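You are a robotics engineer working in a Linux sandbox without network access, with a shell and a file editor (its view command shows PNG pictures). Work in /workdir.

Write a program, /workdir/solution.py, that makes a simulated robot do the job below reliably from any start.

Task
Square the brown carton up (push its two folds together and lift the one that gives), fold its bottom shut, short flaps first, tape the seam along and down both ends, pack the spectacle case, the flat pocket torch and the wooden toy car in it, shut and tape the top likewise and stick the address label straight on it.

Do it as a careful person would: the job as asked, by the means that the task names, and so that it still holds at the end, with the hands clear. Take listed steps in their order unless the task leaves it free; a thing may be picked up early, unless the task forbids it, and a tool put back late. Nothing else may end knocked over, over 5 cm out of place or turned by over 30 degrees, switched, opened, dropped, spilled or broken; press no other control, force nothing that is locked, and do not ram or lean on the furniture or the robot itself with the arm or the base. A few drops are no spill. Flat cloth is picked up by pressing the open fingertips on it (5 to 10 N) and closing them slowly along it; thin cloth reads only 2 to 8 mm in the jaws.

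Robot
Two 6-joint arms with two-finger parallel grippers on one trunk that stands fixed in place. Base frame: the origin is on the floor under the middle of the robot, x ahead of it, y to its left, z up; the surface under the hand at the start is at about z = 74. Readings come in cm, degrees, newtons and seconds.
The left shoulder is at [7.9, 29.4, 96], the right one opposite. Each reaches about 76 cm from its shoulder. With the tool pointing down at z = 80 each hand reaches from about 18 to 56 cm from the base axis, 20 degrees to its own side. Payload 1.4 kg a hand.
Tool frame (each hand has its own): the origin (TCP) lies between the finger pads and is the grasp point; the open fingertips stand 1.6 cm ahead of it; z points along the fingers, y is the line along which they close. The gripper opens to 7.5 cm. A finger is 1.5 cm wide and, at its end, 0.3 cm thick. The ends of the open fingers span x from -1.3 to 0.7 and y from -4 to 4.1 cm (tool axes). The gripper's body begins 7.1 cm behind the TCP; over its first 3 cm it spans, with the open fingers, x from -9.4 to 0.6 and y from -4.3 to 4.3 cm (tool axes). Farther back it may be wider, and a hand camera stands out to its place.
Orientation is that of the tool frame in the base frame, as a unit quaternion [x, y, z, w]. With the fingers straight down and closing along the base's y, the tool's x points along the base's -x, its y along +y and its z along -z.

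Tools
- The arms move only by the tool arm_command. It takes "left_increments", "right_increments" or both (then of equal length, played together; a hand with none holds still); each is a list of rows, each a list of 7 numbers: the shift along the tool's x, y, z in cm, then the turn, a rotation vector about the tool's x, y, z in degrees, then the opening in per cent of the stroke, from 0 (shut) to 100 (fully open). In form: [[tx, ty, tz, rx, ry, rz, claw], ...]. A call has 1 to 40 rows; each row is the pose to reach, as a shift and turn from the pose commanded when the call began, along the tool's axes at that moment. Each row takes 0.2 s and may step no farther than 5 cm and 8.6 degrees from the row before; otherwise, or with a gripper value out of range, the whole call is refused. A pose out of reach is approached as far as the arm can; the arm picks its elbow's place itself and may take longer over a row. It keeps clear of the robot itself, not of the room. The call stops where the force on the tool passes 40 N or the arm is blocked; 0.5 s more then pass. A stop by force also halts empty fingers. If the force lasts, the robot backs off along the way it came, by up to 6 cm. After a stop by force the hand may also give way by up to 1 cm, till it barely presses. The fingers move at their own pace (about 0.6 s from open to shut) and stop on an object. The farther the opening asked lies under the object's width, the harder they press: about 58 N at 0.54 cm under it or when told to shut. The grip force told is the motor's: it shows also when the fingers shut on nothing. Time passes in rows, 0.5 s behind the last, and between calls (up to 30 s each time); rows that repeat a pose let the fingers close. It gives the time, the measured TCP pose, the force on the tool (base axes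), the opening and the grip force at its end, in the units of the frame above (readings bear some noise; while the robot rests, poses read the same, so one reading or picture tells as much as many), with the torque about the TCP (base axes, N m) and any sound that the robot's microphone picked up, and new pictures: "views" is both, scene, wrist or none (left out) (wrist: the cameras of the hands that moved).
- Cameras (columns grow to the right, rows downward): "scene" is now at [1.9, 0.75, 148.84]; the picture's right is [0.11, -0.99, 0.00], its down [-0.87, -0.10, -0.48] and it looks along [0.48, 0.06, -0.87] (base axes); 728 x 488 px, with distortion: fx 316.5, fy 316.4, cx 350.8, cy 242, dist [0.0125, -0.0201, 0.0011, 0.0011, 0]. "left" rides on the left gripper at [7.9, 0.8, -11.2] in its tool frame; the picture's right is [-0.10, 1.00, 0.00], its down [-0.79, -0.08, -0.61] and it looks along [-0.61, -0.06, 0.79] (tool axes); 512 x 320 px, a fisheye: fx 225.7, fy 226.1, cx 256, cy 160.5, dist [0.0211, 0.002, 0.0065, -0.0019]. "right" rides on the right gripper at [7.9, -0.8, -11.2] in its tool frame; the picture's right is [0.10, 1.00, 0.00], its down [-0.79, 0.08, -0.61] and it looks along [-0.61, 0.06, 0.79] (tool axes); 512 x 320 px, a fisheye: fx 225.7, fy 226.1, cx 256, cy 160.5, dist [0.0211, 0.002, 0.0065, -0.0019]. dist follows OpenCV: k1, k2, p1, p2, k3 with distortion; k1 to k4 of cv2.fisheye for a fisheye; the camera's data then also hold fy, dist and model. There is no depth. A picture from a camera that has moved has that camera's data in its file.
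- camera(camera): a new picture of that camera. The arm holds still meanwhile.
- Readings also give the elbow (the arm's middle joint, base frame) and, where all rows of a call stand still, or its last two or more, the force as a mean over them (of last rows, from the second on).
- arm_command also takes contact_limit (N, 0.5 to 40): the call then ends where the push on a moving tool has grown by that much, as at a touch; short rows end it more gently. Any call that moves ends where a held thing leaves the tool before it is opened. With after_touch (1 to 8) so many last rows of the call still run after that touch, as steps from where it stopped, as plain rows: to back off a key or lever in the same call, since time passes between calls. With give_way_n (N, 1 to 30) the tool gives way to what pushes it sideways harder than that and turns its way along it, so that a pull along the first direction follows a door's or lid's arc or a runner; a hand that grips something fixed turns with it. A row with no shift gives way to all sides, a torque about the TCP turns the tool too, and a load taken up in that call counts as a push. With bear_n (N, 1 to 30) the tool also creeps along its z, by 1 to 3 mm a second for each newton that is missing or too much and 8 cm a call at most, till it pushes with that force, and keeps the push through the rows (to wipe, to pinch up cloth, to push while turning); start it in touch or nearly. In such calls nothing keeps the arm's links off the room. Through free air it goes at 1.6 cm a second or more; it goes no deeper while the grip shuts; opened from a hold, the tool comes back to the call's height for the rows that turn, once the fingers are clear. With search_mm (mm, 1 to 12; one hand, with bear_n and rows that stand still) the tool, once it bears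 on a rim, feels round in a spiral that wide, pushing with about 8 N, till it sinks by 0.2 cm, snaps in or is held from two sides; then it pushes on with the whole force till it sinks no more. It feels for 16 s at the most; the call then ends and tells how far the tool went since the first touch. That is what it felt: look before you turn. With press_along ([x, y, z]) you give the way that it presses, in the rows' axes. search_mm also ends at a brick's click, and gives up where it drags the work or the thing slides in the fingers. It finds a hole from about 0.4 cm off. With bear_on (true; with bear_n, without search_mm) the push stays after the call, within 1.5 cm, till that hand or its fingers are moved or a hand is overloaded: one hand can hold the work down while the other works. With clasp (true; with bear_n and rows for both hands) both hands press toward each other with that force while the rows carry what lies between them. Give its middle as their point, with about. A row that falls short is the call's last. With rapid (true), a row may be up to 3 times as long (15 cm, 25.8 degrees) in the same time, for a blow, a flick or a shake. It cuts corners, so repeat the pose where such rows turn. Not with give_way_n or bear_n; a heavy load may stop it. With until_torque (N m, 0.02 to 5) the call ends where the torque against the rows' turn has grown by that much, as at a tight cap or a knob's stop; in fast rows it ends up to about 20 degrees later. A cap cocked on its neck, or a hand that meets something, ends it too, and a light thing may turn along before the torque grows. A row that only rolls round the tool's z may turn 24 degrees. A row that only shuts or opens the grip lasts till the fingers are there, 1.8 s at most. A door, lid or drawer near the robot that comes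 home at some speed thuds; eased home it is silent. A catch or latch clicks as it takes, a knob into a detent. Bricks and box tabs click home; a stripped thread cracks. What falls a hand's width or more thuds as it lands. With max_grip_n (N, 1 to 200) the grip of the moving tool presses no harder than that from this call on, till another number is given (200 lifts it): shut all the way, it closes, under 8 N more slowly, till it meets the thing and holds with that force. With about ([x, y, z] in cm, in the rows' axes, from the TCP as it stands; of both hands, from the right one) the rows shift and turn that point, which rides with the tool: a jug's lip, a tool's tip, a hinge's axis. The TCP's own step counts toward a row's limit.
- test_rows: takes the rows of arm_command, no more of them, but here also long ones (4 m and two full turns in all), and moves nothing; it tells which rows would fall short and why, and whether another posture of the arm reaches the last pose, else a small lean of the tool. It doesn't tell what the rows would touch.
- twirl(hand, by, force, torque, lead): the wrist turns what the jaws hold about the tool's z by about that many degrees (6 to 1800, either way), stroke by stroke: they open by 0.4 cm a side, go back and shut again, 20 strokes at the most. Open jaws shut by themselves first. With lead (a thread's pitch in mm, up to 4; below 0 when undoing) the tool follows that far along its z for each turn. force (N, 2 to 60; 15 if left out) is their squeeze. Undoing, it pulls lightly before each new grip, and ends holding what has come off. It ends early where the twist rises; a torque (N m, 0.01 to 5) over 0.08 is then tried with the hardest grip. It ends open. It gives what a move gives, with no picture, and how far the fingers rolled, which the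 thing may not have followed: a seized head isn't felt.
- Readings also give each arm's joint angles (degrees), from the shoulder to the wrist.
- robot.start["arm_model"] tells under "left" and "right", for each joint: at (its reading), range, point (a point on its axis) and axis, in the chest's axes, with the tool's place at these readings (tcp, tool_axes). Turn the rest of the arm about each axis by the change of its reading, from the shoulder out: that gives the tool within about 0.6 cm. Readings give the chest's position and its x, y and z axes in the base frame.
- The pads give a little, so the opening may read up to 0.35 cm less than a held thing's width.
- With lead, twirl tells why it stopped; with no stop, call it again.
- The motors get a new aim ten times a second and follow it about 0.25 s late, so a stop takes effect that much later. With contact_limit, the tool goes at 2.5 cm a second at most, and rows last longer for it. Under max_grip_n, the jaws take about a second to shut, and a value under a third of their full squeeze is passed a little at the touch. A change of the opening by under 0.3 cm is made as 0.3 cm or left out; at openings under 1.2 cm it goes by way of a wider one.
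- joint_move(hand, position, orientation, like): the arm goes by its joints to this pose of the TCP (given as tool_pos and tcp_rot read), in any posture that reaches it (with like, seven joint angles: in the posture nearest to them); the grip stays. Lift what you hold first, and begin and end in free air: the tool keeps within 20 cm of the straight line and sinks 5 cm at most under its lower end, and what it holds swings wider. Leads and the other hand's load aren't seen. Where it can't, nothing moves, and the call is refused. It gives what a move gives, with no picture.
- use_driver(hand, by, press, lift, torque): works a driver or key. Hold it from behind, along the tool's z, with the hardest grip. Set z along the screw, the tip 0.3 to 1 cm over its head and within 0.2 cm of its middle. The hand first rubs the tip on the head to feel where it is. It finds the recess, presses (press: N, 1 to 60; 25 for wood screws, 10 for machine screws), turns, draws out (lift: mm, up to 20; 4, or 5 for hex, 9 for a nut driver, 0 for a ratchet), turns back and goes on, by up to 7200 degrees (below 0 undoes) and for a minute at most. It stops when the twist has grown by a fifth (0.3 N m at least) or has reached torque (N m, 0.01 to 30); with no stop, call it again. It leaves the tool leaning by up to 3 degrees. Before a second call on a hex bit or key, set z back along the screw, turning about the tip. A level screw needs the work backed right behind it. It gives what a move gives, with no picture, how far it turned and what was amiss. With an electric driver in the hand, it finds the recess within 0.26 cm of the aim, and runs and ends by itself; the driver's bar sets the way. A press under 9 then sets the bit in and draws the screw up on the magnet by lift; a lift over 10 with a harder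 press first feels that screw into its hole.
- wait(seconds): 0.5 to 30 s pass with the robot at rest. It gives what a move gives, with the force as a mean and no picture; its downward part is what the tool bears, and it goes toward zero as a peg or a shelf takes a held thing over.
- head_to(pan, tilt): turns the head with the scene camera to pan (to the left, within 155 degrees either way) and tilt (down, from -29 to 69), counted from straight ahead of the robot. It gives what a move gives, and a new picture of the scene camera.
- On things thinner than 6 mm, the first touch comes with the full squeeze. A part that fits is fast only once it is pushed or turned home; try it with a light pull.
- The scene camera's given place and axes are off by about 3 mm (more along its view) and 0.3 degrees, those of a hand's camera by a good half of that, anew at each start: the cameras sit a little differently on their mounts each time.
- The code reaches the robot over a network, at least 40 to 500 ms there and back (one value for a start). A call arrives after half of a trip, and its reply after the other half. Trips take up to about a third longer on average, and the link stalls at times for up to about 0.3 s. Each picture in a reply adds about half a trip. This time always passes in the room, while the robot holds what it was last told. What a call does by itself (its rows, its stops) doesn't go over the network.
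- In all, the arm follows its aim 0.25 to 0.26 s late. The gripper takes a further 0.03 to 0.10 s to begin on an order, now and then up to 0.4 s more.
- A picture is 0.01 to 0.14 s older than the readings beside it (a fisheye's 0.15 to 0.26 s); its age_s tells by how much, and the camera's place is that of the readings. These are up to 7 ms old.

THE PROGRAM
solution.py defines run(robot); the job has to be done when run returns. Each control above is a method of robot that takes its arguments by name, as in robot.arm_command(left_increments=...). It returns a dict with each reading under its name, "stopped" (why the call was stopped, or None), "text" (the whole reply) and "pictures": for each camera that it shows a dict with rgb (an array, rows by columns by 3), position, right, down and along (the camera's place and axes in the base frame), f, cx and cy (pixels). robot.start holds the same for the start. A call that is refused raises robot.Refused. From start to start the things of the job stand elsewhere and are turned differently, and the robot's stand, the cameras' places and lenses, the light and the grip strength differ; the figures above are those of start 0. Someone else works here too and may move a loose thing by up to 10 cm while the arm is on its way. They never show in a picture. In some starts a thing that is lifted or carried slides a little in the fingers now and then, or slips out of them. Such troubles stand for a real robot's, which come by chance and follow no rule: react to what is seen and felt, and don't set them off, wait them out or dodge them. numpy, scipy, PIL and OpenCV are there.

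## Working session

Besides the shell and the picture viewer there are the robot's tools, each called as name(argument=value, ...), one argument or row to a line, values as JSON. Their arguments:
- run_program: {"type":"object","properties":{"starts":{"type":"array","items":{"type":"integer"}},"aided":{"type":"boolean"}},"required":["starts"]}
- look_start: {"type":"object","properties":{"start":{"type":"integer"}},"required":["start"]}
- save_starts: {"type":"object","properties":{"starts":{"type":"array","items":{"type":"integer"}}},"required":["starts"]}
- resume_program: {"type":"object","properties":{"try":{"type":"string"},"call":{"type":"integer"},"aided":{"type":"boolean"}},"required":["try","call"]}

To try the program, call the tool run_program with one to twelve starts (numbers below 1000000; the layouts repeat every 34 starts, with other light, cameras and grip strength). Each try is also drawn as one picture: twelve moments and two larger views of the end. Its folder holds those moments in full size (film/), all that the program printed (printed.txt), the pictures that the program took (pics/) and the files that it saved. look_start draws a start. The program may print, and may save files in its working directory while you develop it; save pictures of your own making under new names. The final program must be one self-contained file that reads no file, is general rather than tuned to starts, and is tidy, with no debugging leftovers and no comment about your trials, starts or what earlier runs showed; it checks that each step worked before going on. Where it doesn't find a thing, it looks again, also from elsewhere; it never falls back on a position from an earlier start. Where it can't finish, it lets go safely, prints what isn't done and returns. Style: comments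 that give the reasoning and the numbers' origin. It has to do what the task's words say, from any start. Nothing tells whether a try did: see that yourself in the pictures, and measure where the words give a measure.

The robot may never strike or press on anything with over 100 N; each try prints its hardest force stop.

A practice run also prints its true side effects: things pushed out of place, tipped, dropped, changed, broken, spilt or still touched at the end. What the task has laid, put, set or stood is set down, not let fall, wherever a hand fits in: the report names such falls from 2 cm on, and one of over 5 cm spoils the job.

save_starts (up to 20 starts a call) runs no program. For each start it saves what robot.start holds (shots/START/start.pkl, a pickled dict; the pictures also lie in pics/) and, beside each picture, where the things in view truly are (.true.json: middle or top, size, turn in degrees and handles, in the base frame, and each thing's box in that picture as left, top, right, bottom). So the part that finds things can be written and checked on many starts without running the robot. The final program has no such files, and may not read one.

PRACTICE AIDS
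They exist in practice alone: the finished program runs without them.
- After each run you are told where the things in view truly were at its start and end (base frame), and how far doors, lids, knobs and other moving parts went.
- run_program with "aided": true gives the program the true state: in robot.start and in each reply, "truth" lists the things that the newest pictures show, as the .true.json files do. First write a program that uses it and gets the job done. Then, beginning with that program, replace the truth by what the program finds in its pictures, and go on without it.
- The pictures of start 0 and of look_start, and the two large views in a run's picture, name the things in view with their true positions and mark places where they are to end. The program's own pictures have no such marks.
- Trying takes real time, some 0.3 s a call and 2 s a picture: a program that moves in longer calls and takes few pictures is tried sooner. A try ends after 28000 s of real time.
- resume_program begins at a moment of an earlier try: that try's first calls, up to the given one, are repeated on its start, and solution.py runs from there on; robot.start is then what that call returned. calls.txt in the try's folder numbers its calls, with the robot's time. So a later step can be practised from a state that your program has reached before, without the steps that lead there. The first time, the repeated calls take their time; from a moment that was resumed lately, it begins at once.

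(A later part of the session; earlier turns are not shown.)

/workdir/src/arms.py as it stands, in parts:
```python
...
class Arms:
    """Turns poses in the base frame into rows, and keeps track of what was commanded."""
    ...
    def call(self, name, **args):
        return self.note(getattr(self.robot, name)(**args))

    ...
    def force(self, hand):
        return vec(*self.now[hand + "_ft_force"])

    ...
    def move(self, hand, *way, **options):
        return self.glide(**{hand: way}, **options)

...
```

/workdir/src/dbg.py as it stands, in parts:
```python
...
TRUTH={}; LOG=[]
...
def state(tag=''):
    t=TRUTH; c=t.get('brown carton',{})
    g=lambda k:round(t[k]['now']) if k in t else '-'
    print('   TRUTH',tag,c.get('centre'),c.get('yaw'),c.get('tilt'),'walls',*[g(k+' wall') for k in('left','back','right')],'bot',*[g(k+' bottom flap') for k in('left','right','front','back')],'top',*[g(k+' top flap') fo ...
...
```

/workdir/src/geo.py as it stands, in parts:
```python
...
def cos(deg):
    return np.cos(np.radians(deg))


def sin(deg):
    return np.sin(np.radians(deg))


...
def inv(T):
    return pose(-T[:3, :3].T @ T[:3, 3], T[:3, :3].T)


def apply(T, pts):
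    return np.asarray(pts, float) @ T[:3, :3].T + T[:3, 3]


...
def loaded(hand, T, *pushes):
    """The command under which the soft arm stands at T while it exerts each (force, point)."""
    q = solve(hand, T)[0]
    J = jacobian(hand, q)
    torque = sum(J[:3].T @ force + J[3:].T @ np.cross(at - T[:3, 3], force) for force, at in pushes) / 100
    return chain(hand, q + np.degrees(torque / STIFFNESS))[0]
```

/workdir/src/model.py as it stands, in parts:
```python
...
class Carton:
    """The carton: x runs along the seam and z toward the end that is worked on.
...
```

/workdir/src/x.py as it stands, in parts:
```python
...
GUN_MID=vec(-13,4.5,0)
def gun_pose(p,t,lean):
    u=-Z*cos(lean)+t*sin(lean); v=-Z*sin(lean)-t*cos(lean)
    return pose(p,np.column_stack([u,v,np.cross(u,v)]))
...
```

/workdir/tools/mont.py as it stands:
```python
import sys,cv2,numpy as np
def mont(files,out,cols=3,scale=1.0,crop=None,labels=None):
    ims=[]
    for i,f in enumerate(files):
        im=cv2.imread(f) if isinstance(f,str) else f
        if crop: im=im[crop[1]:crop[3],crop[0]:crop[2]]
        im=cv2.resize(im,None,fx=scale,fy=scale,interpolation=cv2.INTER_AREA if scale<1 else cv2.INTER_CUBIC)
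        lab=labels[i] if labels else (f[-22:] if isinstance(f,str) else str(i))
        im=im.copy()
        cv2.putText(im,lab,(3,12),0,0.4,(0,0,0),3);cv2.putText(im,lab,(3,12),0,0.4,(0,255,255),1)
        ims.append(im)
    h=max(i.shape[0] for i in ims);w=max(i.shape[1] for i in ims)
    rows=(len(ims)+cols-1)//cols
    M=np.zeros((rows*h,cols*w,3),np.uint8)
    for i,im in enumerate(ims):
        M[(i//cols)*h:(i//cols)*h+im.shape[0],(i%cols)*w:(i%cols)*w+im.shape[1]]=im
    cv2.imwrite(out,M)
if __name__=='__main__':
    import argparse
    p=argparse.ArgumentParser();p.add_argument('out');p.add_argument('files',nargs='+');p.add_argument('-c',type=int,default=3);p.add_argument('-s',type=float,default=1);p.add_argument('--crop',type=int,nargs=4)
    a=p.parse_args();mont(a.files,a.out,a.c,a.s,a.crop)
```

```bash
cd /workdir; cat src/geo.py src/model.py
```

```text
import itertools
from functools import partial

import numpy as np
import cv2
from scipy.spatial.transform import Rotation as Rot

X, Y, Z = np.eye(3)
HANDS = ("left", "right")


def vec(*v):
    return np.array(v, float)


def cos(deg):
    return np.cos(np.radians(deg))


def sin(deg):
    return np.sin(np.radians(deg))


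def unit(v):
    v = np.asarray(v, float)
    return v / np.linalg.norm(v)


def rot(axis, deg):
    """Rotation matrix about an axis."""
    x, y, z = unit(axis)
    k = np.array([[0, -z, y], [z, 0, -x], [-y, x, 0]])
    a = np.radians(deg)
    return np.eye(3) + np.sin(a) * k + (1 - np.cos(a)) * k @ k


def rotvec(R):
    return Rot.from_matrix(R).as_rotvec(degrees=True)


def from_rotvec(v):
    return Rot.from_rotvec(np.array(v, float), degrees=True).as_matrix()


def frame(z, y=None, x=None):
    """Axes (as columns) from the z axis and a hint for y or x."""
    z = unit(z)
    if y is not None:
        y = unit(y - z * np.dot(y, z))
        return np.column_stack([np.cross(y, z), y, z])
    x = unit(x - z * np.dot(x, z))
    return np.column_stack([x, np.cross(z, x), z])


def heading(deg):
    return vec(np.cos(np.radians(deg)), np.sin(np.radians(deg)), 0)


def bearing(v):
    return np.degrees(np.arctan2(v[1], v[0]))


def wrap(deg, period=360):
    return (deg + period / 2) % period - period / 2


def pose(p, R=np.eye(3)):
    T = np.eye(4)
    T[:3, :3], T[:3, 3] = R, p
    return T


def inv(T):
    return pose(-T[:3, :3].T @ T[:3, 3], T[:3, :3].T)


def apply(T, pts):
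    return np.asarray(pts, float) @ T[:3, :3].T + T[:3, 3]


def shifted(T, d):
    return pose(T[:3, 3] + d, T[:3, :3])


def turned(T, axis, deg, about):
    """The pose T after a turn about an axis through a point."""
    R = rot(axis, deg)
    return pose(about + R @ (T[:3, 3] - about), R @ T[:3, :3])


def gap(A, B):
    """Distance (cm) and angle (degrees) between two poses."""
    c = (np.trace(A[:3, :3].T @ B[:3, :3]) - 1) / 2
    return np.linalg.norm(A[:3, 3] - B[:3, 3]), np.degrees(np.arccos(np.clip(c, -1, 1)))


def blend(A, B, t):
    turn = from_rotvec(rotvec(A[:3, :3].T @ B[:3, :3]) * t)
    return pose(A[:3, 3] * (1 - t) + B[:3, 3] * t, A[:3, :3] @ turn)


DOWN = frame(-Z, y=Y)

# ---------------------------------------------------------------- kinematics
# Link lengths from arm_model. The angles here are the same for both arms: yaw, shoulder,
# elbow, wrist pitch, wrist yaw, roll; all zero is upper arm upright and tool straight ahead.
BASE = {"left": vec(6, 30, 96), "right": vec(6, -30, 96)}
UPPER, FORE, WRIST, TOOL = vec(0, 0, 26.4), vec(24.5, 0, 6), vec(7.4, 0, 0), vec(16.63, 0, -4.4)
TOOL_AXES = frame(X, y=Y)
Q_LO, Q_HI = vec(-148, -88, -88, -88, -88, -118), vec(148, 118, 85, 88, 88, 118)


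def angles_of(hand, reading):
    a, side = reading, (1 if hand == "right" else -1)
    return vec(side * a[0], a[1], a[3] - 90, a[4], -side * (a[5] - 90), side * a[6])


def chain(hand, q):
    """Tool pose and the places of shoulder, elbow, wrist pitch and wrist yaw joints."""
    R = rot(Z, q[0])
    pts = [BASE[hand] + R @ vec(2, 0, 0)]
    for a, link in zip(q[1:4], (UPPER, FORE, WRIST)):
        R = R @ rot(Y, a)
        pts.append(pts[-1] + R @ link)
    R = R @ rot(Z, q[4]) @ rot(X, q[5])
    return pose(pts[-1] + R @ TOOL, R @ TOOL_AXES), np.array(pts)


def solve(hand, T):
    """Joint angles (elbow up) for a tool pose, and the room in degrees to the nearest limit."""
    R = T[:3, :3] @ TOOL_AXES.T
    w = T[:3, 3] - R @ TOOL - BASE[hand]
    yaw = bearing(w)
    M = rot(Z, -yaw) @ R
    pitch = np.degrees(np.arctan2(-M[2, 0], M[0, 0]))
    swing = np.degrees(np.arcsin(np.clip(M[1, 0], -1, 1)))
    roll = np.degrees(np.arctan2(-M[1, 2], M[1, 1]))
    r = np.hypot(w[0], w[1]) - 2 - WRIST[0] * np.cos(np.radians(pitch))
    h = w[2] + WRIST[0] * np.sin(np.radians(pitch))
    a, b, d = UPPER[2], np.linalg.norm(FORE), np.hypot(r, h)
    bend = np.degrees(np.arccos(np.clip((d * d - a * a - b * b) / (2 * a * b), -1, 1)))
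    lead = np.degrees(np.arccos(np.clip((d * d + a * a - b * b) / (2 * a * d), -1, 1)))
    shoulder = np.degrees(np.arctan2(r, h)) - lead
    elbow = bend - np.degrees(np.arctan2(FORE[0], FORE[2]))
    q = vec(yaw, shoulder, elbow, wrap(pitch - shoulder - elbow), swing, roll)
    # A nearly straight elbow counts as a limit too: 1 cm of reach is worth 5 degrees.
    return q, min((q - Q_LO).min(), (Q_HI - q).min(), 5 * (a + b - 0.3 - d))


# ---------------------------------------------------------------- cameras
class View:
    """One picture with its camera model."""

    def __init__(self, pic):
        self.rgb = np.ascontiguousarray(pic["rgb"])
        self.T = pose(pic["position"], np.column_stack([pic["right"], pic["down"], pic["along"]]))
        u, _, vt = np.linalg.svd(self.T[:3, :3])
        self.T[:3, :3] = u @ vt
        self.K = np.array([[pic["f"], 0, pic["cx"]], [0, pic.get("fy", pic["f"]), pic["cy"]], [0, 0, 1.0]])
        self.dist = np.array(pic.get("dist", np.zeros(5)), float)
        self.fisheye = pic.get("model") == "fisheye"

    def project(self, pts):
        c = apply(inv(self.T), pts)
        x, y, z = c[..., 0], c[..., 1], c[..., 2]
        k = self.dist
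        if self.fisheye:
            r = np.hypot(x, y) + 1e-9
            t = np.arctan2(r, z)
            s = t * (1 + k[0] * t**2 + k[1] * t**4 + k[2] * t**6 + k[3] * t**8) / r
            u, v = x * s, y * s
        else:
            z = np.maximum(z, 1e-3)
            x, y = np.clip(x / z, -1.6, 1.6), np.clip(y / z, -1.6, 1.6)
            r2 = x * x + y * y
            s = 1 + k[0] * r2 + k[1] * r2**2 + k[4] * r2**3
            u = x * s + 2 * k[2] * x * y + k[3] * (r2 + 2 * x * x)
            v = y * s + k[2] * (r2 + 2 * y * y) + 2 * k[3] * x * y
        return np.stack([u * self.K[0, 0] + self.K[0, 2], v * self.K[1, 1] + self.K[1, 2]], -1)

    def rays(self, px):
        px = np.asarray(px, float).reshape(-1, 1, 2)
        if self.fisheye:
            n = (px[:, 0] - self.K[:2, 2]) / np.diag(self.K)[:2]
            s = np.linalg.norm(n, axis=1) + 1e-9
            t, k = s.copy(), self.dist
            for _ in range(6):
                t = s / (1 + k[0] * t**2 + k[1] * t**4 + k[2] * t**6 + k[3] * t**8)
            d = np.column_stack([n * (np.sin(t) / s)[:, None], np.cos(t)])
        else:
            n = cv2.undistortPoints(px, self.K, self.dist)[:, 0]
            d = np.column_stack([n, np.ones(len(n))])
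            d /= np.linalg.norm(d, axis=1)[:, None]
        return d @ self.T[:3, :3].T

    def on_plane(self, px, point, normal=Z):
        d, o = self.rays(px), self.T[:3, 3]
        return o + d * (np.dot(point - o, normal) / (d @ normal))[:, None]

    def warp(self, origin, du, dv, size, image=None):
        """Square-on picture of a plane: pixel (i, j) shows origin + i * du + j * dv."""
        i, j = np.meshgrid(np.arange(size[0]), np.arange(size[1]))
        px = self.project(origin + i[..., None] * du + j[..., None] * dv).astype(np.float32)
        return cv2.remap(self.rgb if image is None else image, px[..., 0], px[..., 1], cv2.INTER_LINEAR)


def jacobian(hand, q):
    """Rows: TCP shift (cm) and turn (rad) for a radian of each joint."""
    T, pts = chain(hand, q)
    R = rot(Z, q[0])
    side = R @ Y
    axes = [Z, side, side, side, R @ rot(Y, q[1] + q[2] + q[3]) @ Z, T[:3, 2]]
    points = [BASE[hand], *pts, pts[3]]
    return np.array([[*np.cross(a, T[:3, 3] - p), *a] for a, p in zip(axes, points)]).T


# Stiffness of the joints (N m / rad), fitted to the lag and the force read while pressing.
STIFFNESS = vec(300, 280, 200, 15, 14, 10.3)


def loaded(hand, T, *pushes):
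    """The command under which the soft arm stands at T while it exerts each (force, point)."""
    q = solve(hand, T)[0]
    J = jacobian(hand, q)
    torque = sum(J[:3].T @ force + J[3:].T @ np.cross(at - T[:3, 3], force) for force, at in pushes) / 100
    return chain(hand, q + np.degrees(torque / STIFFNESS))[0]


# ---------------------------------------------------------------- shapes
TABLE = 74.0
TIP = vec(-0.3, 0, 1.6)  # middle of the finger ends in the tool frame


class Block:
    """A box in the room: the pose of its middle and its half sizes."""

    def __init__(self, T, size):
        self.T, self.half = T, np.asarray(size, float) / 2

    def distance(self, pts):
        d = np.abs((pts - self.T[:3, 3]) @ self.T[:3, :3]) - self.half
        return np.linalg.norm(np.maximum(d, 0), axis=-1) + np.minimum(d.max(-1), 0)


def standing(xy, yaw, size):
    return Block(pose([xy[0], xy[1], TABLE + size[2] / 2], rot(Z, yaw)), size)


# The plate that carries the arms and the mast of the head, measured in the scene picture.
TRUNK = [Block(pose([3.5, 0, 87]), (22, 86, 5)), Block(pose([-3, 0, 120]), (8, 8, 62))]

# Balls (x, y, z, radius) that cover a finger, with y counted from its pad, and the rest of a hand.
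FINGER = np.array([[0.3, 0.15, 1.35, 0.25], [-1, 0.15, 1.35, 0.25], [0.1, 0.5, -1.5, 0.5], [-3.1, 0.5, -1.5, 0.5],
                   [-0.3, 1.0, -4.8, 1.0], [-4.4, 1.0, -4.8, 1.0], [-8.4, 1.0, -5.2, 1.0]])
PALM = np.array([[x, y, -8.3, 1.4] for x in (-0.6, -4.4, -8.2) for y in (-3.1, 0, 3.1)]
                + [[-4.4, 0, -12.5, 3.6], [-4.4, 0, -16.6, 4.0], [3, 0, -11.8, 1.0], [8.2, 0, -11.8, 2.4]])


def balls(hand, q, opening=0.0):
    """Balls that cover the hand and the arm, in the base frame."""
    T, joints = chain(hand, q)
    finger = FINGER + vec(0, opening / 2, 0, 0)
    local = np.vstack([finger, finger * vec(1, -1, 1, 1), PALM])
    shoulder, elbow, wrist = joints[:3]
    arm = [[*wrist, 4.5], [*elbow, 5.5]] + [[*(elbow + (wrist - elbow) * t), 4.5] for t in (0.25, 0.5, 0.75)]
    arm += [[*(shoulder + (elbow - shoulder) * t), 4.0] for t in (0.5, 0.75)]
    return np.vstack([np.column_stack([apply(T, local[:, :3]), local[:, 3]]), arm])


def room(b, blocks):
    """Least distance between balls and blocks."""
    return min([(k.distance(b[:, :3]) - b[:, 3]).min() for k in blocks], default=99.0)


def apart(a, b):
    """Least distance between two sets of balls."""
    return (np.linalg.norm(a[:, None, :3] - b[None, :, :3], axis=-1) - a[:, None, 3] - b[None, :, 3]).min()


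def own_room(hand, b):
    """Distance of the hand and wrist from the trunk and from the arm's own shoulder and upper arm."""
    own = np.vstack([b[-2:], [[*BASE[hand], 6.0]]])
    return min(room(b[:-6], TRUNK), apart(b[:-6], own))


# The carton's inner sizes, the length of its flaps and the card's thickness. The creases of the
# short flaps lie one card lower than those of the long ones, which are to lie on top.
LENGTH, WIDTH, HEIGHT, FLAP, CARD = 22.0, 16.0, 10.1, 8.0, 0.35


class Carton:
    """The carton: x runs along the seam and z toward the end that is worked on.

    Its sides are counted round z from +x on, so that 0 and 2 are the short ones. The flaps' angles
    are 0 when open and 90 when shut; None stands for an end that is taped or of no interest.
    """

    def __init__(self, T, shear=90, upper=(0, 0, 0, 0), lower=(0, 0, 0, 0)):
        self.T, self.shear, self.upper, self.lower = T, shear, upper, lower
        self.middle, self.seam, self.axis = T[:3, 3], T[:3, 0], T[:3, 2]
        self.across = rot(self.axis, shear) @ self.seam

    def but(self, **changes):
        return Carton(**{**dict(T=self.T, shear=self.shear, upper=self.upper, lower=self.lower), **changes})

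    def side(self, k):
        """Middle of a wall's inner face, the way along it, the way out of it, and its length."""
        sign = 1 if k < 2 else -1
        if k % 2:
            p, along, length = self.across * WIDTH / 2, -self.seam, LENGTH
        else:
            p, along, length = self.seam * LENGTH / 2, self.across, WIDTH
        return self.middle + sign * p, sign * along, sign * np.cross(along, self.axis), length

    def flap(self, k, angle, end=1):
        """Middle of a flap's crease, the way from there to its edge, and the way out of its outer face."""
        p, _, out, _ = self.side(k)
        up = end * self.axis
        crease = p + up * (HEIGHT / 2 - (0 if k % 2 else 0.4))
        return crease, up * cos(angle) - out * sin(angle), out * cos(angle) + up * sin(angle)

    def on_flap(self, k, angle, reach, along=0.0, above=0.0):
        """A point on or above the outer face of an upper flap."""
        crease, edge, face = self.flap(k, angle)
        return crease + reach * edge + along * self.side(k)[1] + (CARD + above) * face

    def blocks(self):
        found = []
        for k in range(4):
            p, along, out, length = self.side(k)
            found.append(Block(pose(p + out * CARD / 2, frame(out, x=along)), (length, HEIGHT, CARD)))
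            for end, angles in ((1, self.upper), (-1, self.lower)):
                if angles is not None:
                    crease, edge, face = self.flap(k, angles[k], end)
                    middle = crease + edge * FLAP / 2 + face * CARD / 2
                    found.append(Block(pose(middle, frame(face, x=along)), (length, FLAP, CARD)))
        return found

    def hull(self):
        """Solid blocks round the body and round the flaps of each end, for moves through free air."""
        found = [Block(self.T, (LENGTH + 2 * CARD + WIDTH * abs(cos(self.shear)), WIDTH + 2 * CARD, HEIGHT))]
        for end, angles in ((1, self.upper), (-1, self.lower)):
            if angles is not None:
                height = FLAP * max(0.05, max(cos(a) for a in angles))
                wider = 2 * FLAP * max(0, sin(-min(angles)))
                size = (2 * found[0].half[0] + wider, 2 * found[0].half[1] + wider, height)
                found.append(Block(self.T @ pose([0, 0, end * (HEIGHT + height) / 2]), size))
        return found
```

```bash
cd /workdir; cat src/arms.py src/dbg.py
```

```text
# ---------------------------------------------------------------- moving
class Failed(Exception):
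    """A step did not work and the job cannot go on."""


def other(hand):
    return HANDS[hand == "left"]


def tip_at(p, R):
    """The tool pose that has the finger ends at p."""
    return pose(p - R @ TIP, R)


def steps(A, B, step, turn):
    d, a = gap(A, B)
    return max(1, int(np.ceil(max(d / step, a / turn) - 1e-6)))


class Arms:
    """Turns poses in the base frame into rows, and keeps track of what was commanded."""

    def __init__(self, robot):
        self.robot, self.now, self.views = robot, robot.start, {}
        self.note(robot.start)
        self.aim = {h: self.at(h) for h in HANDS}
        self.opening = {h: self.width(h) for h in HANDS}
        self.load = {h: np.zeros((0, 4)) for h in HANDS}  # balls round a held thing, in the tool frame
        self.blocks = {}
        self.random = np.random.default_rng(0)

    def note(self, reply):
        if "left_tool_pos" in reply:
            self.now = reply
        for name, pic in (reply.get("pictures") or {}).items():
            self.views[name] = View(pic)
        return reply

    def call(self, name, **args):
        return self.note(getattr(self.robot, name)(**args))

    def at(self, hand):
        return pose(self.now[hand + "_tool_pos"], Rot.from_quat(self.now[hand + "_tcp_rot"]).as_matrix())

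    def tip(self, hand):
        return apply(self.at(hand), TIP)

    def width(self, hand):
        return self.now[hand + "_grip_width"]

    def force(self, hand):
        return vec(*self.now[hand + "_ft_force"])

    def play(self, paths, **options):
        """One row for each pose. Tells whether the arms got through without a stop."""
        count = max(map(len, paths.values()))
        paths = {h: p + p[-1:] * (count - len(p)) for h, p in paths.items()}
        views = options.pop("views", None)
        for i in range(0, count, 40):
            for h, path in paths.items():
                moves = [inv(self.aim[h]) @ T for T in path[i:i + 40]]
                claw = float(np.clip(self.opening[h] / 0.075, 0, 100))
                options[h + "_increments"] = [[*M[:3, 3].tolist(), *rotvec(M[:3, :3]).tolist(), claw] for M in moves]
            if views and i + 40 >= count:
                options["views"] = views
            reply = self.call("arm_command", **options)
            for h, path in paths.items():
                short = reply["stopped"] or h + " hand out of reach" in reply["text"]
                self.aim[h] = self.at(h) if short else path[i:i + 40][-1]
            if reply["stopped"]:
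                return False
        return True

    def glide(self, left=(), right=(), step=2.5, turn=7, hold=0, **options):
        """Straight moves through the given poses, both hands in step."""
        ways = {h: list(w) for h, w in zip(HANDS, (left, right)) if len(w)}
        paths, last = {h: [] for h in ways}, dict(self.aim)
        for i in range(max(map(len, ways.values()))):
            goals = {h: w[min(i, len(w) - 1)] for h, w in ways.items()}
            n = max(steps(last[h], T, step, turn) for h, T in goals.items())
            for h, T in goals.items():
                paths[h] += [blend(last[h], T, (k + 1) / n) for k in range(n)]
            last = goals
        return self.play({h: p + p[-1:] * hold for h, p in paths.items()}, **options)

    def move(self, hand, *way, **options):
        return self.glide(**{hand: way}, **options)

    def jaws(self, hand, opening, **options):
        self.opening[hand] = opening
        return self.play({hand: [self.aim[hand]] * 3}, **options)

    def shape(self, hand, q, opening=None):
        """Balls round an arm and what it holds."""
        b = balls(hand, q, self.opening[hand] if opening is None else opening)
        load = self.load[hand]
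        if len(load):
            b = np.vstack([np.column_stack([apply(chain(hand, q)[0], load[:, :3]), load[:, 3]]), b])
        return b

    def clearance(self, hand, q, mate=None, skip=()):
        b = self.shape(hand, q)
        blocks = [k for name, ks in self.blocks.items() if name not in skip for k in ks]
        free = min(room(b, blocks), (b[:, 2] - b[:, 3]).min() - TABLE, own_room(hand, b))
        return free if mate is None else min(free, apart(b, mate))

    def route(self, hand, goal):
        """Joint angles along a free way to a pose: straight if possible, else by two random trees."""
        mate = self.shape(other(hand), solve(other(hand), self.at(other(hand)))[0])
        ends = [np.clip(solve(hand, T)[0], Q_LO + 0.5, Q_HI - 0.5) for T in (self.aim[hand], goal)]
        tight = [self.clearance(hand, q, mate) for q in ends]
        places = [chain(hand, q)[0][:3, 3] for q in ends]

        def free(q):
            # 3 cm of room are kept, less close to an end that has less itself.
            p = chain(hand, q)[0][:3, 3]
            need = min([3.0] + [c - 0.3 + 0.15 * np.linalg.norm(p - e) for c, e in zip(tight, places)])
            return self.clearance(hand, q, mate) > need

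        def joined(a, b):
            n = int(np.abs((b - a) * vec(1, 1, 0.8, 0.5, 0.5, 0.4)).max() / 2) + 1
            return all(free(a + (b - a) * k / n) for k in sorted(range(1, n + 1), key=lambda k: -(k & -k)))

        if joined(*ends):
            return ends
        trees = [[(q, None)] for q in ends]
        lo = np.maximum(np.minimum(*ends) - 50, vec(-100, -60, -70, -80, -75, -112))
        hi = np.minimum(np.maximum(*ends) + 50, vec(100, 80, 80, 84, 75, 112))
        for k in range(3000):
            mine, theirs = trees[k % 2], trees[1 - k % 2]
            target = self.random.uniform(lo, hi)
            near = min(mine, key=lambda node: np.linalg.norm(node[0] - target))
            q = near[0] + (target - near[0]) * min(1, 35 / np.linalg.norm(target - near[0]))
            if not joined(near[0], q):
                continue
            mine.append((q, near))
            meet = min(theirs, key=lambda node: np.linalg.norm(node[0] - q))
            if joined(q, meet[0]):
                halves = [[], []]
                for half, node in zip(halves, (mine[-1], meet) if k % 2 == 0 else (meet, mine[-1])):
                    while node:
                        half.append(node[0])
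                        node = node[1]
                way = halves[0][::-1] + halves[1]
                for _ in range(40):
                    i, j = sorted(self.random.choice(len(way) - 1, 2))
                    a, b = (way[n] + (way[n + 1] - way[n]) * self.random.uniform() for n in (i, j))
                    if i < j and joined(a, b):
                        way[i + 1:j + 1] = [a, b]
                return way
        raise Failed("found no free way for the %s arm" % hand)

    def travel(self, hand, goal, step=4.0, turn=8.0, **options):
        """A move through free air, round whatever is known to stand there."""
        way = self.route(hand, goal)
        fine = [chain(hand, a + (b - a) * t)[0] for a, b in zip(way, way[1:])
                for t in np.linspace(0, 1, int(np.abs(b - a).max() * 1.5) + 2)[1:]][:-1] + [goal]
        path, last = [], self.aim[hand]
        for T, after in zip(fine, fine[1:] + [None]):
            if after is None or steps(last, after, step, turn) > 1:
                n = steps(last, T, step, turn)
                path += [blend(last, T, (k + 1) / n) for k in range(n)]
                last = T
        if not self.play({hand: path}, **options):
            raise Failed("the %s arm ran into something" % hand)

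    def rate(self, hand, way, opening=None, skip=(), work=None, mates=None, floor=-99.0):
        """The least room along a way, in cm; 5 degrees to a joint's limit count as 1 cm.

        For each pose, work lists the blocks that the finger ends work on and mates the other arm's balls.
        """
        blocks = [k for name, ks in self.blocks.items() if name not in skip for k in ks]
        worst, solved = 99.0, []
        for T in way:
            q, margin = solve(hand, T)
            worst = min(worst, margin / 5)
            if worst <= floor:
                return worst
            solved.append(q)
        for i, q in enumerate(solved):
            b = self.shape(hand, q, opening)
            # The finger ends are meant to touch; what lies behind them may come close, if it must.
            rest = np.delete(b, len(self.load[hand]) + np.array([0, 1, 2, 7, 8, 9]), 0)
            near = min(room(rest, work[i] if work else ()), (rest[:, 2] - rest[:, 3]).min() - TABLE)
            worst = min(worst, room(b, blocks), own_room(hand, b), 2.5 * near)
            if mates:
                worst = min(worst, apart(b, mates[i]))
            if worst <= floor:
                break
        return worst

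    def choose(self, hand, make, choices, cost=None, enough=3.0, **rating):
        """Of the ways that make() gives for the choices, the one with the most room: (room, choice, way)."""
        best = (-99.0, None, None)
        priced = [(cost(*choice) if cost else 0, choice) for choice in itertools.product(*choices)]
        for price, choice in sorted(priced, key=lambda entry: entry[0]):
            if enough - price > best[0]:
                way = make(*choice)
                score = min(enough, self.rate(hand, way, floor=best[0] + price, **rating)) - price
                if score > best[0]:
                    best = (score, choice, way)
        return best

    def choose_both(self, make, choices, **options):
        """Ways that the two hands can go at the same time: (room, choices, ways), the last two by hand."""
        alone = {h: self.choose(h, partial(make, h), choices, **options) for h in HANDS}
        best = (-99.0, None, None)
        for first in HANDS:
            score, choice, way = alone[first]
            second = other(first)
            mates = [self.shape(first, solve(first, T)[0], options.get("opening")) for T in way]
            mate = self.choose(second, partial(make, second), choices, mates=mates, **options)
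            if min(score, mate[0]) > best[0]:
                best = (min(score, mate[0]), {first: choice, second: mate[1]}, {first: way, second: mate[2]})
            if best[0] >= min(entry[0] for entry in alone.values()):
                break
        return best

import pickle, json, time, os, sys, itertools, traceback
np.set_printoptions(precision=2, suppress=True, linewidth=170)
VERBOSE=False
TRUTH={}; LOG=[]
_note=Arms.note
def note(s,r):
    if r.get('truth') and (r.get('pictures') or {}).get('scene') is not None:
        for k in [k for k,v in TRUTH.items() if 'now' in v]: del TRUTH[k]
    for t in r.get('truth') or []: TRUTH[t['name'].replace('brown carton ','')]=t
    LOG.append({k:v for k,v in r.items() if k!='pictures'})
    return _note(s,r)
Arms.note=note
_play=Arms.play
def play(s,paths,**k):
    for h,p in paths.items():
        m=min(solve(h,T)[1] for T in p)
        if m<0.5: print('  !! margin',h,round(m,1),solve(h,min(p,key=lambda T:solve(h,T)[1]))[0].round())
    ok=_play(s,paths,**k); r=s.now
    LOG[-1].update(aims=dict(s.aim),opening=dict(s.opening),keep=pickle.dumps(KEEP))
    notes=[l for l in r['text'].split('\n') if l and not any(l.startswith(w) for w in('t:','left_','right_','chest','head pan','left joints allow','right joints allow','stops so far'))]
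    for h,p in paths.items():
        M=s.at(h); LOG[-1][h+'_cmd']=p[-1]
        if VERBOSE or not ok or notes: print(f"#{len(LOG)-1} t{r['t']:.0f} {h[0]}",M[:3,3].round(1),'e',(M[:3,3]-p[-1][:3,3]).round(1),round(gap(M,p[-1])[1]),'F',s.force(h).round(),'w',s.width(h),(r['stopped'] or '')[:90],' | '.join(notes)[:140])
    return ok
Arms.play=play
_route=Arms.route
def route(s,hand,goal):
    c=[s.clearance(hand,solve(hand,T)[0]) for T in(s.aim[hand],goal)]
    if min(c)<.3: print('  !! tight travel',hand,np.round(c,1))
    return _route(s,hand,goal)
Arms.route=route
RESUME=None; KEEP={}
_init=Arms.__init__
def init(s,robot):
    R=None
    if RESUME:
        import base64,zlib
        R=pickle.loads(zlib.decompress(base64.b64decode(RESUME))); TRUTH.update(R['truth'])
        if R['keep']: KEEP.update(pickle.loads(R['keep']))
    _init(s,robot)
    if R: s.aim.update(R['aim']); s.opening.update(R['opening'] or {})
    LOG[-1].update(aims=dict(s.aim),opening=dict(s.opening),known=dict(TRUTH),keep=pickle.dumps(KEEP))
Arms.__init__=init
def state(tag=''):
    t=TRUTH; c=t.get('brown carton',{})
    g=lambda k:round(t[k]['now']) if k in t else '-'
    print('   TRUTH',tag,c.get('centre'),c.get('yaw'),c.get('tilt'),'walls',*[g(k+' wall') for k in('left','back','right')],'bot',*[g(k+' bottom flap') for k in('left','right','front','back')],'top',*[g(k+' top flap') for k in('left','right','front','back')])
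def finish():
    pickle.dump(LOG,open('log.pkl','wb')); print(' '*2600)
def true_box():
    """Pose of the carton's middle: x along the seam (to its right wall), z toward its top flaps, from the parts in view."""
    t=TRUTH; S={'left':(-11.17,0),'right':(11.17,0),'back':(0,8.17),'front':(0,-8.17)}
    A=[];B=[]
    for k,(x,y) in S.items():
        if k+' wall' in t: A.append([x,-y,0]); B.append(t[k+' wall']['centre'])
        for e,z in(('top',1),('bottom',-1)):
            n=f'{k} {e} flap'
            if n in t: A.append([x*11/11.17,-y*8/8.17,z*(5.05-(.4 if x else 0))]); B.append(t[n]['pivot'])
    A.append([0,8.17,0]); B.append(t['brown carton']['centre'])
    A=np.array(A,float);B=np.array(B,float)
    R=Rot.align_vectors(B-B.mean(0),A-A.mean(0))[0].as_matrix()
    T=pose(B.mean(0)-R@A.mean(0),R); e=np.abs(apply(T,A)-B).max()
    if e>.5: print('   true_box misfit',round(e,1),len(A))
    return T
def true_things(A):
    for k in('spectacle case','flat pocket torch','wooden toy car','label feeder','blue tape gun','carton leaflet'):
        if k in TRUTH: t=TRUTH[k]; A.blocks[k]=[Block(pose(t['centre'],rot(Z,t['yaw'])),t['size'])]
def run(robot):
    try: main(robot)
    except Exception: traceback.print_exc(file=sys.stdout)
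    finish()
```

```bash
cd /workdir; cat src/e17.py; cat build show last
```

```text
DRY=False
def need(r,tag,least=0):
    print('  plan',tag,round(float(r[0]),1),r[1])
    if r[0]<least and not DRY: raise Failed(tag)
    return r
def pointing(p,pitch,az,roll):
    """finger ends at p, tool pointing at bearing az and down by pitch; roll 0: camera below, jaws level"""
    z=heading(az)*cos(pitch)-Z*sin(pitch)
    return tip_at(p,frame(z,y=heading(az+90))@rot(Z,roll))
def both(A,W,**k): return A.glide(left=W['left'],right=W['right'],**k)
def see(A,tag=''):
    A.call('camera',camera='scene'); state(tag)
def true_carton():
    """standing carton; side 0 = right wall, z up"""
    t=TRUTH; C=t['brown carton']; x=heading(C['yaw']); f=vec(*C['centre'])
    al=[t[k]['now'] for k in('left wall','right wall') if k in t][0]
    down=any(v['pivot'][2]>f[2] for k,v in t.items() if 'bottom flap' in k) or any(v['pivot'][2]<f[2] for k,v in t.items() if 'top flap' in k)
    sh=al if down else 180-al; s=1 if down else -1
    c=f+s*(.17*np.cross(Z,x)+8*rot(Z,sh)@x)
    e='bottom' if down else 'top'
    names=('right','back','left','front') if down else ('right','front','left','back')
    up=tuple(t.get(f'{k} {e} flap',{}).get('now',0) for k in names)
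    return Carton(pose(c,frame(Z,x=x)),sh,up,(0,0,0,0) if down else None)
def put(A,K): A.blocks['box']=K.hull()
GUN=np.array([[-5,2,w,2] for w in(-1,1)]+[[-10.45+2.6*cos(a),5.75+2.6*sin(a),0,2.8] for a in range(0,360,60)]+[[u,3.2,0,1.8] for u in(-18,-21,-24,-28)])
GUN_MID=vec(-13,4.5,0)
def gun_pose(p,t,lean):
    u=-Z*cos(lean)+t*sin(lean); v=-Z*sin(lean)-t*cos(lean)
    return pose(p,np.column_stack([u,v,np.cross(u,v)]))
def gun_true():
    g=TRUTH['blue tape gun']; u=heading(g['yaw']); v=np.cross(Z,u)
    return pose(vec(*g['centre'])+14.15*u-5*v,np.column_stack([u,v,Z]))
def gun_grip(beta,u,flip): return pose([u,3.2,-.3],frame(vec(sin(beta),0,-cos(beta)),y=flip*Y))
def gun_blocks(G): return [Block(G@pose([-8,5,0]),(18,12.5,5.8)),Block(G@pose([-23,3.2,0]),(13,2.4,3.4))]
def main(robot):
    A=Arms(robot); A.opening={'left':3,'right':7.5}; h='right'
    see(A); K=true_carton(); put(A,K)
    top=K.middle+5.4*Z-7*K.seam
    P=pointing(top,35,bearing(K.seam),0); A.move('left',loaded('left',P,(-8*Z,top)),hold=3); A.move('left',loaded('left',P,(-14*Z,top)),hold=1,views='scene'); state('held')
    TRUTH.setdefault('blue tape gun',dict(centre=[40.4,-56.6,76.9],yaw=10,size=[30.7,12.5,5.8])); true_things(A); G=gun_true(); A.blocks['blue tape gun']=gun_blocks(G)
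    mid=apply(G,[-20,3.2,0])
    def spot(a,dx,dy): return shifted(turned(G,Z,a,mid),vec(dx,dy,0))
    def pick(G,H): return [G@H@pose([0,0,-7]),G@H,shifted(G@H,4*Z)]
    r=need(A.choose(h,lambda a,dx,dy,b:pick(spot(a,dx,dy),gun_grip(b,-19.5,-1)),[range(0,91,15),(0,5,10),(0,5),(10,20)],cost=lambda a,x,y,b:a*.01+x*.02+y*.02+abs(b-20)*.03,skip=['blue tape gun'],work=None),'flipped')
    a,dx,dy,beta=r[1]; G2=spot(a,dx,dy); H=gun_grip(beta,-19.5,-1)
    W=need(A.choose(h,lambda b:pick(G,gun_grip(b,-20,1))[:2]+pick(G2,gun_grip(b,-20,1))[1::-1],[(10,20,30)],skip=['blue tape gun']),'turn')[2]
    A.travel(h,W[0]); A.move(h,W[1],step=1.5); A.jaws(h,0); A.move(h,shifted(W[1],.5*Z),shifted(W[2],.5*Z),W[2],step=1.5,turn=5); A.jaws(h,7.5); A.move(h,W[3],views='both')
    G=gun_true() if not DRY else G2; print('gun',gap(G,G2)); A.blocks['blue tape gun']=gun_blocks(G)
    W=pick(G,H); A.travel(h,W[0]); A.move(h,W[1],step=1.5); A.jaws(h,0); A.move(h,shifted(W[1],12*Z),views='both'); print(TRUTH['blue tape gun'],A.width(h))
    del A.blocks['blue tape gun']; A.load[h]=np.column_stack([apply(inv(H),GUN[:,:3]),GUN[:,3]])
    KEEP.update(H=H,KT=K.T)
    t=-K.seam; o=K.middle+5.4*Z
    def at(s,z,lean,F=0*Z):
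        G=gun_pose(o+s*t+z*Z,t,lean); return loaded(h,G@H,(F,G[:3,3]),(4.5*Z,apply(G,GUN_MID)))
    run=[at(-17,-5,-8),at(-12.55,-5,-8),at(-12.55,1.2,-8),at(-3,1.2,-8)]
    print('rate',A.rate(h,run,skip=['box'],mates=[A.shape('left',solve('left',A.at('left'))[0])]*4))
    A.travel(h,run[0],step=2.5,turn=5); A.call('head_to',pan=-10,tilt=45); print(TRUTH['blue tape gun'],apply(A.at(h)@inv(H),[-14.15,5,0]))
#!/bin/bash
# ./build e9 [RUN CALL] -> dev solution (with the commanded state of that moment)
cd /workdir; (cat src/geo.py src/model.py src/arms.py $(ls src/steps*.py 2>/dev/null) src/dbg.py src/$1.py; [ -n "$2" ] && python3 tools/resume.py $2 $3) > solution.py; python3 -m py_compile solution.py
#!/bin/bash
d=$(./last); grep -v '^ *$' $d/printed.txt | cut -c1-${1:-150} | tail -${2:-60}
#!/bin/bash
ls -d /workdir/runs/*/ | sort -V | tail -${1:-1} | head -1 | sed 's:/$::'
```

```bash
cd /workdir; ls runs/031_start0 runs/031_start0/pics | head -60; tail -8 runs/031_start0/calls.txt; cat tools/resume.py tools/dry.py tools/lag.py tools/common.py
```

```text
runs/031_start0:
calls.txt
film
film.png
log.pkl
pics
printed.txt
solution.py

runs/031_start0/pics:
163_scene.json
163_scene.png
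164_scene.json
164_scene.png
166_scene.json
166_scene.png
172_right.json
172_right.png
172_scene.json
172_scene.png
176_right.json
176_right.png
176_scene.json
176_scene.png
178_scene.json
178_scene.png
125 292.3 s arm_command
126 293.5 s arm_command
127 299.4 s arm_command
128 301.0 s arm_command
129 302.6 s arm_command
130 304.2 s arm_command
131 312.5 s arm_command
132 313.7 s head_to
import sys,pickle,glob,base64,zlib
d=glob.glob(f'/workdir/runs/{sys.argv[1]}*')[0]; L=pickle.load(open(d+'/log.pkl','rb'))
n=int([l for l in open(d+'/calls.txt') if l[0].isdigit()][-1].split()[0]); c=int(sys.argv[2]) if len(sys.argv)>2 else n
L=L[:len(L)-(n-c)]; R={'aim':{},'truth':{},'keep':None}
for l in L:
    for h in('left','right'):
        if h+'_cmd' in l: R['aim'][h]=l[h+'_cmd']
    R['aim'].update(l.get('aims',{}))
    R['keep']=l.get('keep',R['keep']); R['opening']=l.get('opening',R.get('opening'))
    R['truth'].update(l.get('known',{}))
    for t in l.get('truth') or []: R['truth'][t['name'].replace('brown carton ','')]=t
print("RESUME=%r"%base64.b64encode(zlib.compress(pickle.dumps(R))))
print(f'resume {d.split("/")[-1]} {c} logidx {len(L)-1}',file=sys.stderr)
# dry run of solution.py against a frozen state: ./py tools/dry.py RUN [log index]   (or shots number: s12)
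import sys,pickle,glob,os,copy,numpy as np
from scipy.spatial.transform import Rotation as Rot
a=sys.argv[1]
if a[0]=='s': st=pickle.load(open(f'/workdir/shots/{a[1:]}/start.pkl','rb')); import json; truth=json.load(open(f'/workdir/shots/{a[1:]}/pics/000_scene.true.json'))
else:
    L=pickle.load(open(glob.glob(f'/workdir/runs/{a}*/log.pkl')[0],'rb')); L=L[:int(sys.argv[2])+1] if len(sys.argv)>2 else L
    st=[l for l in L if 'left_tool_pos' in l][-1]; T={}
    for l in L:
        for t in l.get('truth') or []: T[t['name']]=t
    truth=list(T.values())
class R:
    class Refused(Exception): pass
    def __init__(s): s.s={k:v for k,v in st.items() if k!='pictures'}; s.s['truth']=truth; s.s['text']=''; s.s['stopped']=None; s.start=copy.deepcopy(s.s)
    def arm_command(s,**k):
        for h in('left','right'):
            rows=k.get(h+'_increments')
            if rows:
                Q=Rot.from_quat(s.s[h+'_tcp_rot']); r=rows[-1]
                s.s[h+'_tool_pos']=list(np.array(s.s[h+'_tool_pos'])+Q.apply(r[:3])); s.s[h+'_tcp_rot']=list((Q*Rot.from_rotvec(r[3:6],degrees=True)).as_quat()); s.s[h+'_grip_width']=r[6]*.075; n=len(rows)
        s.s['t']+=n*.2+.7; return copy.deepcopy(s.s)
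    def __getattr__(s,n): return lambda **k:copy.deepcopy(s.s)
os.chdir('/tmp'); g={}; exec(open('/workdir/solution.py').read(),g); g['VERBOSE']=False; g['state']=lambda *a:0; g['finish']=lambda:0; g['DRY']=True; g['run'](R())
from common import *
L=pickle.load(open(glob.glob(f'runs/{sys.argv[1]}*/log.pkl')[0],'rb'))
for l in L[int(sys.argv[2]) if len(sys.argv)>2 else 0:int(sys.argv[3]) if len(sys.argv)>3 else None]:
    if 'left_tool_pos' not in l: continue
    s=f"{l['t']}"
    for h in HANDS:
        T=pose(l[h+'_tool_pos'],Rot.from_quat(l[h+'_tcp_rot']).as_matrix())
        if h+'_cmd' in l: s+=f" {h[0]} tip {apply(T,TIP).round(1)} F{np.round(l[h+'_ft_force'])} e{(apply(T,TIP)-apply(l[h+'_cmd'],TIP)).round(1)}"
    print(s,[(t['name'][13:15],t['now']) for t in l.get('truth') or [] if 'bottom' in t['name']])
import sys,json,glob,pickle
sys.path.insert(0,'/workdir/tools')
exec(open('/workdir/src/geo.py').read())
exec(open('/workdir/src/model.py').read())
from mont import mont
np.set_printoptions(precision=2,suppress=True,linewidth=170)
def load(f):
    d=json.load(open(f[:-4]+'.json')); d['rgb']=cv2.imread(f)[...,::-1]; return View(d)
def grid(im,o,ppc,every=2):
    im=im.copy()
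    for k in range(-60,60,every):
        x=int(round((k-o[0])*ppc)); y=int(round((o[1]-k)*ppc))
        if 0<=x<im.shape[1]: cv2.line(im,(x,0),(x,8),(255,255,0),1); cv2.putText(im,str(k),(x-6,20),0,.35,(255,255,0),1)
        if 0<=y<im.shape[0]: cv2.line(im,(0,y),(8,y),(255,255,0),1); cv2.putText(im,str(k),(10,y+4),0,.35,(255,255,0),1)
    for i in range(-60,60,every):
        for j in range(-60,60,every):
            cv2.circle(im,(int(round((i-o[0])*ppc)),int(round((o[1]-j)*ppc))),1,(255,255,0),-1)
    return im
def cs(a): return np.cos(np.radians(a))
def sn(a): return np.sin(np.radians(a))
def tip(p,R): return pose(p-R@TIP,R)
exec(open('/workdir/src/arms.py').read())
import itertools
class Fake(Arms):
    def __init__(s):
        s.opening={h:0 for h in HANDS}; s.load={h:np.zeros((0,4)) for h in HANDS}; s.blocks={}; s.random=np.random.default_rng(0)
```

View /workdir/start0/pics/000_scene.png

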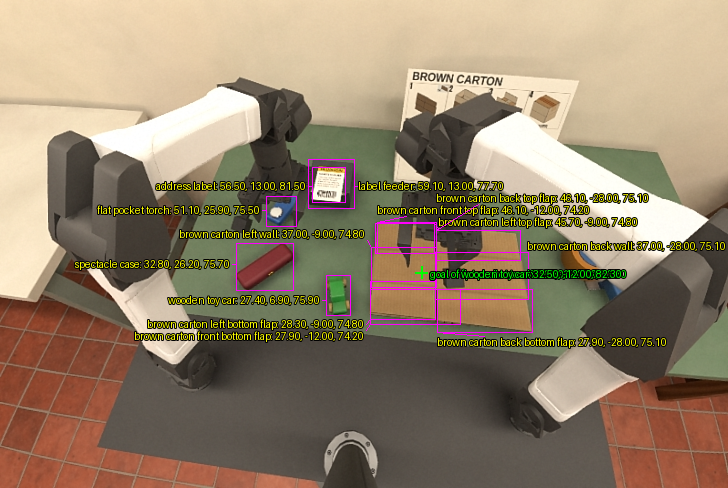

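```bash
cd /workdir; cat src/x.py - > src/e18.py <<'E'
def main(robot):
    A=Arms(robot); h='right'; H=KEEP['H']; K=Carton(KEEP['KT'])
    t=-K.seam; o=K.middle+5.4*Z
    def at(s,z,lean,F=0*Z):
        G=gun_pose(o+s*t+z*Z,t,lean); return loaded(h,G@H,(F,G[:3,3]),(4.5*Z,apply(G,GUN_MID)))
    def tell(tag):
        G=A.at(h)@inv(H); d=G[:3,3]-o
        print(tag,'roller s,n,z',np.round([d@t,d@np.cross(Z,t),d[2]],1),'F',np.round([A.force(h)@t,A.force(h)@np.cross(Z,t),A.force(h)[2]]),A.now.get('sound'),[(k,v) for k,v in TRUTH.items() if 'tape' in k and 'gun' not in k]); state()
    A.call('head_to',pan=-15,tilt=55)
    A.move(h,at(-13.5,-4.5,-8),step=1); tell('near')
    A.move(h,at(-12.55,-4.5,-8,4*t),step=.5,hold=3,views='both'); tell('wall')
    A.move(h,at(-12.55,-2,-8,4*t),step=.5,views='both'); tell('up')
    A.move(h,at(-12.55,0,-8,4*t),*[at(-11.35-1.2*cos(a),1.2*sin(a),-8,4*t*cos(a)-8*Z*sin(a)) for a in (30,60,90)],step=.5,views='both'); tell('corner')
    A.move(h,at(-7,1.2,-8,-8*Z),step=.7,views='both'); tell('top')
    A.move(h,at(-2,1.2,-8,-8*Z),step=.7,views='both'); tell('top2')
    A.call('camera',camera='left')
E
./build e18 031 132 && ./py tools/dry.py 031
```

```text
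near roller s,n,z [-13.    0.1  -4.3] F [ 0. -1. -3.] None []
wall roller s,n,z [-6.6 -0.5 -3. ] F [ 0. -1. -3.] None []
up roller s,n,z [-6.6 -0.6 -0.5] F [ 0. -1. -3.] None []
corner roller s,n,z [-12.5   2.1  -0.7] F [ 0. -1. -3.] None []
top roller s,n,z [-8.1  2.1 -0.6] F [ 0. -1. -3.] None []
top2 roller s,n,z [-3.   2.1 -0.6] F [ 0. -1. -3.] None []resume 031_start0 132 logidx 15
```

resume_program(
  try="031_start0",
  call=132,
  aided=true,
)

```text
start 0: the program ran to its end; ended at 328 s after 8 calls; force stops 0; side effects: lost carton back bottom is still touched; lost carton front bottom is still touched; lost gun is still touched; picture: runs/032_start0/film.png
truly, at the start (base frame, cm): brown carton middle [37.0, -12.0, 74.2], turned -90.0 degrees; spectacle case middle [32.8, 26.2, 75.7], turned -44.0 degrees; brown carton inside top [32.5, -12.0, 82.3], turned -90.0 degrees; flat pocket torch middle [51.1, 25.9, 75.5], turned 157.0 degrees; wooden toy car middle [27.4, 6.9, 75.9], turned -165.0 degrees; address label middle [56.5, 13.0, 81.5], turned -90.0 degrees; brown carton left bottom flap middle [28.3, -9.0, 74.8], turned to 0.0 degrees (shut 90.0, open 0.0); brown carton front bottom flap middle [27.9, -12.0, 74.2], turned to 0.0 degrees (shut 90.0, open 0.0); brown carton left wall middle [37.0, -9.0, 74.8], turned to 2.0 degrees (shut 90.0, open 0.0); brown carton back bottom flap middle [27.9, -28.0, 75.1], turned to 0.0 degrees (shut 90.0, open 0.0); label feeder middle [59.1, 13.0, 77.7], turned -90.0 degrees; brown carton left top flap middle [45.7, -9.0, 74.8], turned to 0.0 degrees (shut 90.0, open 0.0); brown carton back wall middle [37.0, -28.0, 75.1], turned to 178.0 degrees (shut 90.0, open 0.0); brown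 carton front top flap middle [46.1, -12.0, 74.2], turned to 0.0 degrees (shut 90.0, open 0.0); brown carton back top flap middle [46.1, -28.0, 75.1], turned to 0.0 degrees (shut 90.0, open 0.0)
truly, at the end (base frame, cm): brown carton middle [37.0, -1.7, 87.1], turned -104.0 degrees; spectacle case middle [32.8, 26.2, 75.7], turned -44.0 degrees; brown carton inside top [45.0, -3.6, 91.6], turned -104.0 degrees; flat pocket torch middle [51.1, 25.9, 75.5], turned 157.0 degrees; wooden toy car middle [27.4, 6.9, 75.9], turned -165.0 degrees; address label middle [56.5, 13.0, 81.5], turned -90.0 degrees; brown carton left bottom flap middle [46.6, 3.2, 91.0], turned to 101.0 degrees (shut 90.0, open 0.0); blue tape gun middle [41.6, -12.9, 108.3], turned -112.0 degrees; brown carton front bottom flap middle [41.0, -2.6, 92.2], turned to 90.8 degrees (shut 90.0, open 0.0); brown carton left wall middle [47.6, 7.1, 87.1], turned to 88.6 degrees (shut 90.0, open 0.0); brown carton back bottom flap middle [48.9, -4.9, 92.2], turned to 89.6 degrees (shut 90.0, open 0.0); brown carton back wall middle [52.9, -5.9, 87.1], turned to 91.4 degrees (shut 90.0, open 0.0); brown carton right bottom flap middle [43.3, -10.8, 91.0], turned to 102.3 degrees (shut 90.0, open 0.0); brown carton left top flap middle [47.6, 7.2, 78.4], turned to -1.1 degrees (shut 90.0, open 0.0); brown carton front top flap middle [36.9, -1.6, 78.0], turned to -1.7 degrees (shut 90.0, open 0.0); brown carton back top flap middle [52.6, -5.8, 78.0], turned to 4.1 degrees (shut 90.0, open 0.0)
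truly, parts that move: brown carton left bottom flap turns from 90 (shut) to 0 (open) degrees: 0 at the start, 0 to 101 on the way, 101 at the end; brown carton front bottom flap turns from 90 (shut) to 0 (open) degrees: 0 at the start, 0 to 90.8 on the way, 90.8 at the end; brown carton left wall turns from 90 (shut) to 0 (open) degrees: 2 at the start, 2 to 88.6 on the way, 88.6 at the end; brown carton back bottom flap turns from 90 (shut) to 0 (open) degrees: 0 at the start, 0 to 89.6 on the way, 89.6 at the end; brown carton left top flap turns from 90 (shut) to 0 (open) degrees: 0 at the start, -1.1 to 0 on the way, -1.1 at the end; brown carton back wall turns from 90 (shut) to 0 (open) degrees: 178 at the start, 91.4 to 178 on the way, 91.4 at the end; brown carton front top flap turns from 90 (shut) to 0 (open) degrees: 0 at the start, -1.7 to 3.6 on the way, -1.7 at the end; brown carton back top flap turns from 90 (shut) to 0 (open) degrees: 0 at the start, -1.2 to 4.1 on the way, 4.1 at the end
```

```bash
cd /workdir; ./show 220; d=$(./last); ls $d/pics | grep png; ./py tools/mont.py view/m.png $d/pics/*_right.png $d/pics/*_left.png -c 3 -s 1
```

```text
near roller s,n,z [-12.8  -0.2  -4.1] F [-3.  0. -6.] None []
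   TRUTH  [36.3, -1.5, 87.1] -104.0 90 walls 88 92 - bot 96 102 91 89 top -1 - 3 -1
wall roller s,n,z [-11.1  -0.4  -3.7] F [-5.  0. -6.] None []
   TRUTH  [36.4, -1.5, 87.1] -104.0 90 walls 88 92 - bot 96 102 91 89 top -1 - 3 0
up roller s,n,z [-11.2  -0.3  -1.3] F [-5.  0. -6.] None []
   TRUTH  [36.4, -1.5, 87.1] -104.0 90 walls 88 92 - bot 96 102 91 89 top -1 - 3 0
corner roller s,n,z [-12.1   1.9  -0.3] F [-1.  0. -5.] None []
   TRUTH  [36.4, -1.5, 87.1] -104.0 90 walls 88 92 - bot 97 102 91 89 top -1 - 3 0
top roller s,n,z [-11.2   2.2  -0.3] F [-5.  0. -6.] None []
   TRUTH  [36.4, -1.5, 87.1] -104.0 90 walls 88 92 - bot 97 102 91 89 top -1 - 3 0
top2 roller s,n,z [-9.7  1.9  0.6] F [-0.  2.  4.] None []
   TRUTH  [37.0, -1.7, 87.1] -104.0 90 walls 89 91 - bot 100 102 91 90 top -1 - -2 4
180_scene.png
181_scene.png
183_right.png
183_scene.png
184_right.png
184_scene.png
185_right.png
185_scene.png
186_right.png
186_scene.png
187_right.png
187_scene.png
188_left.png
```

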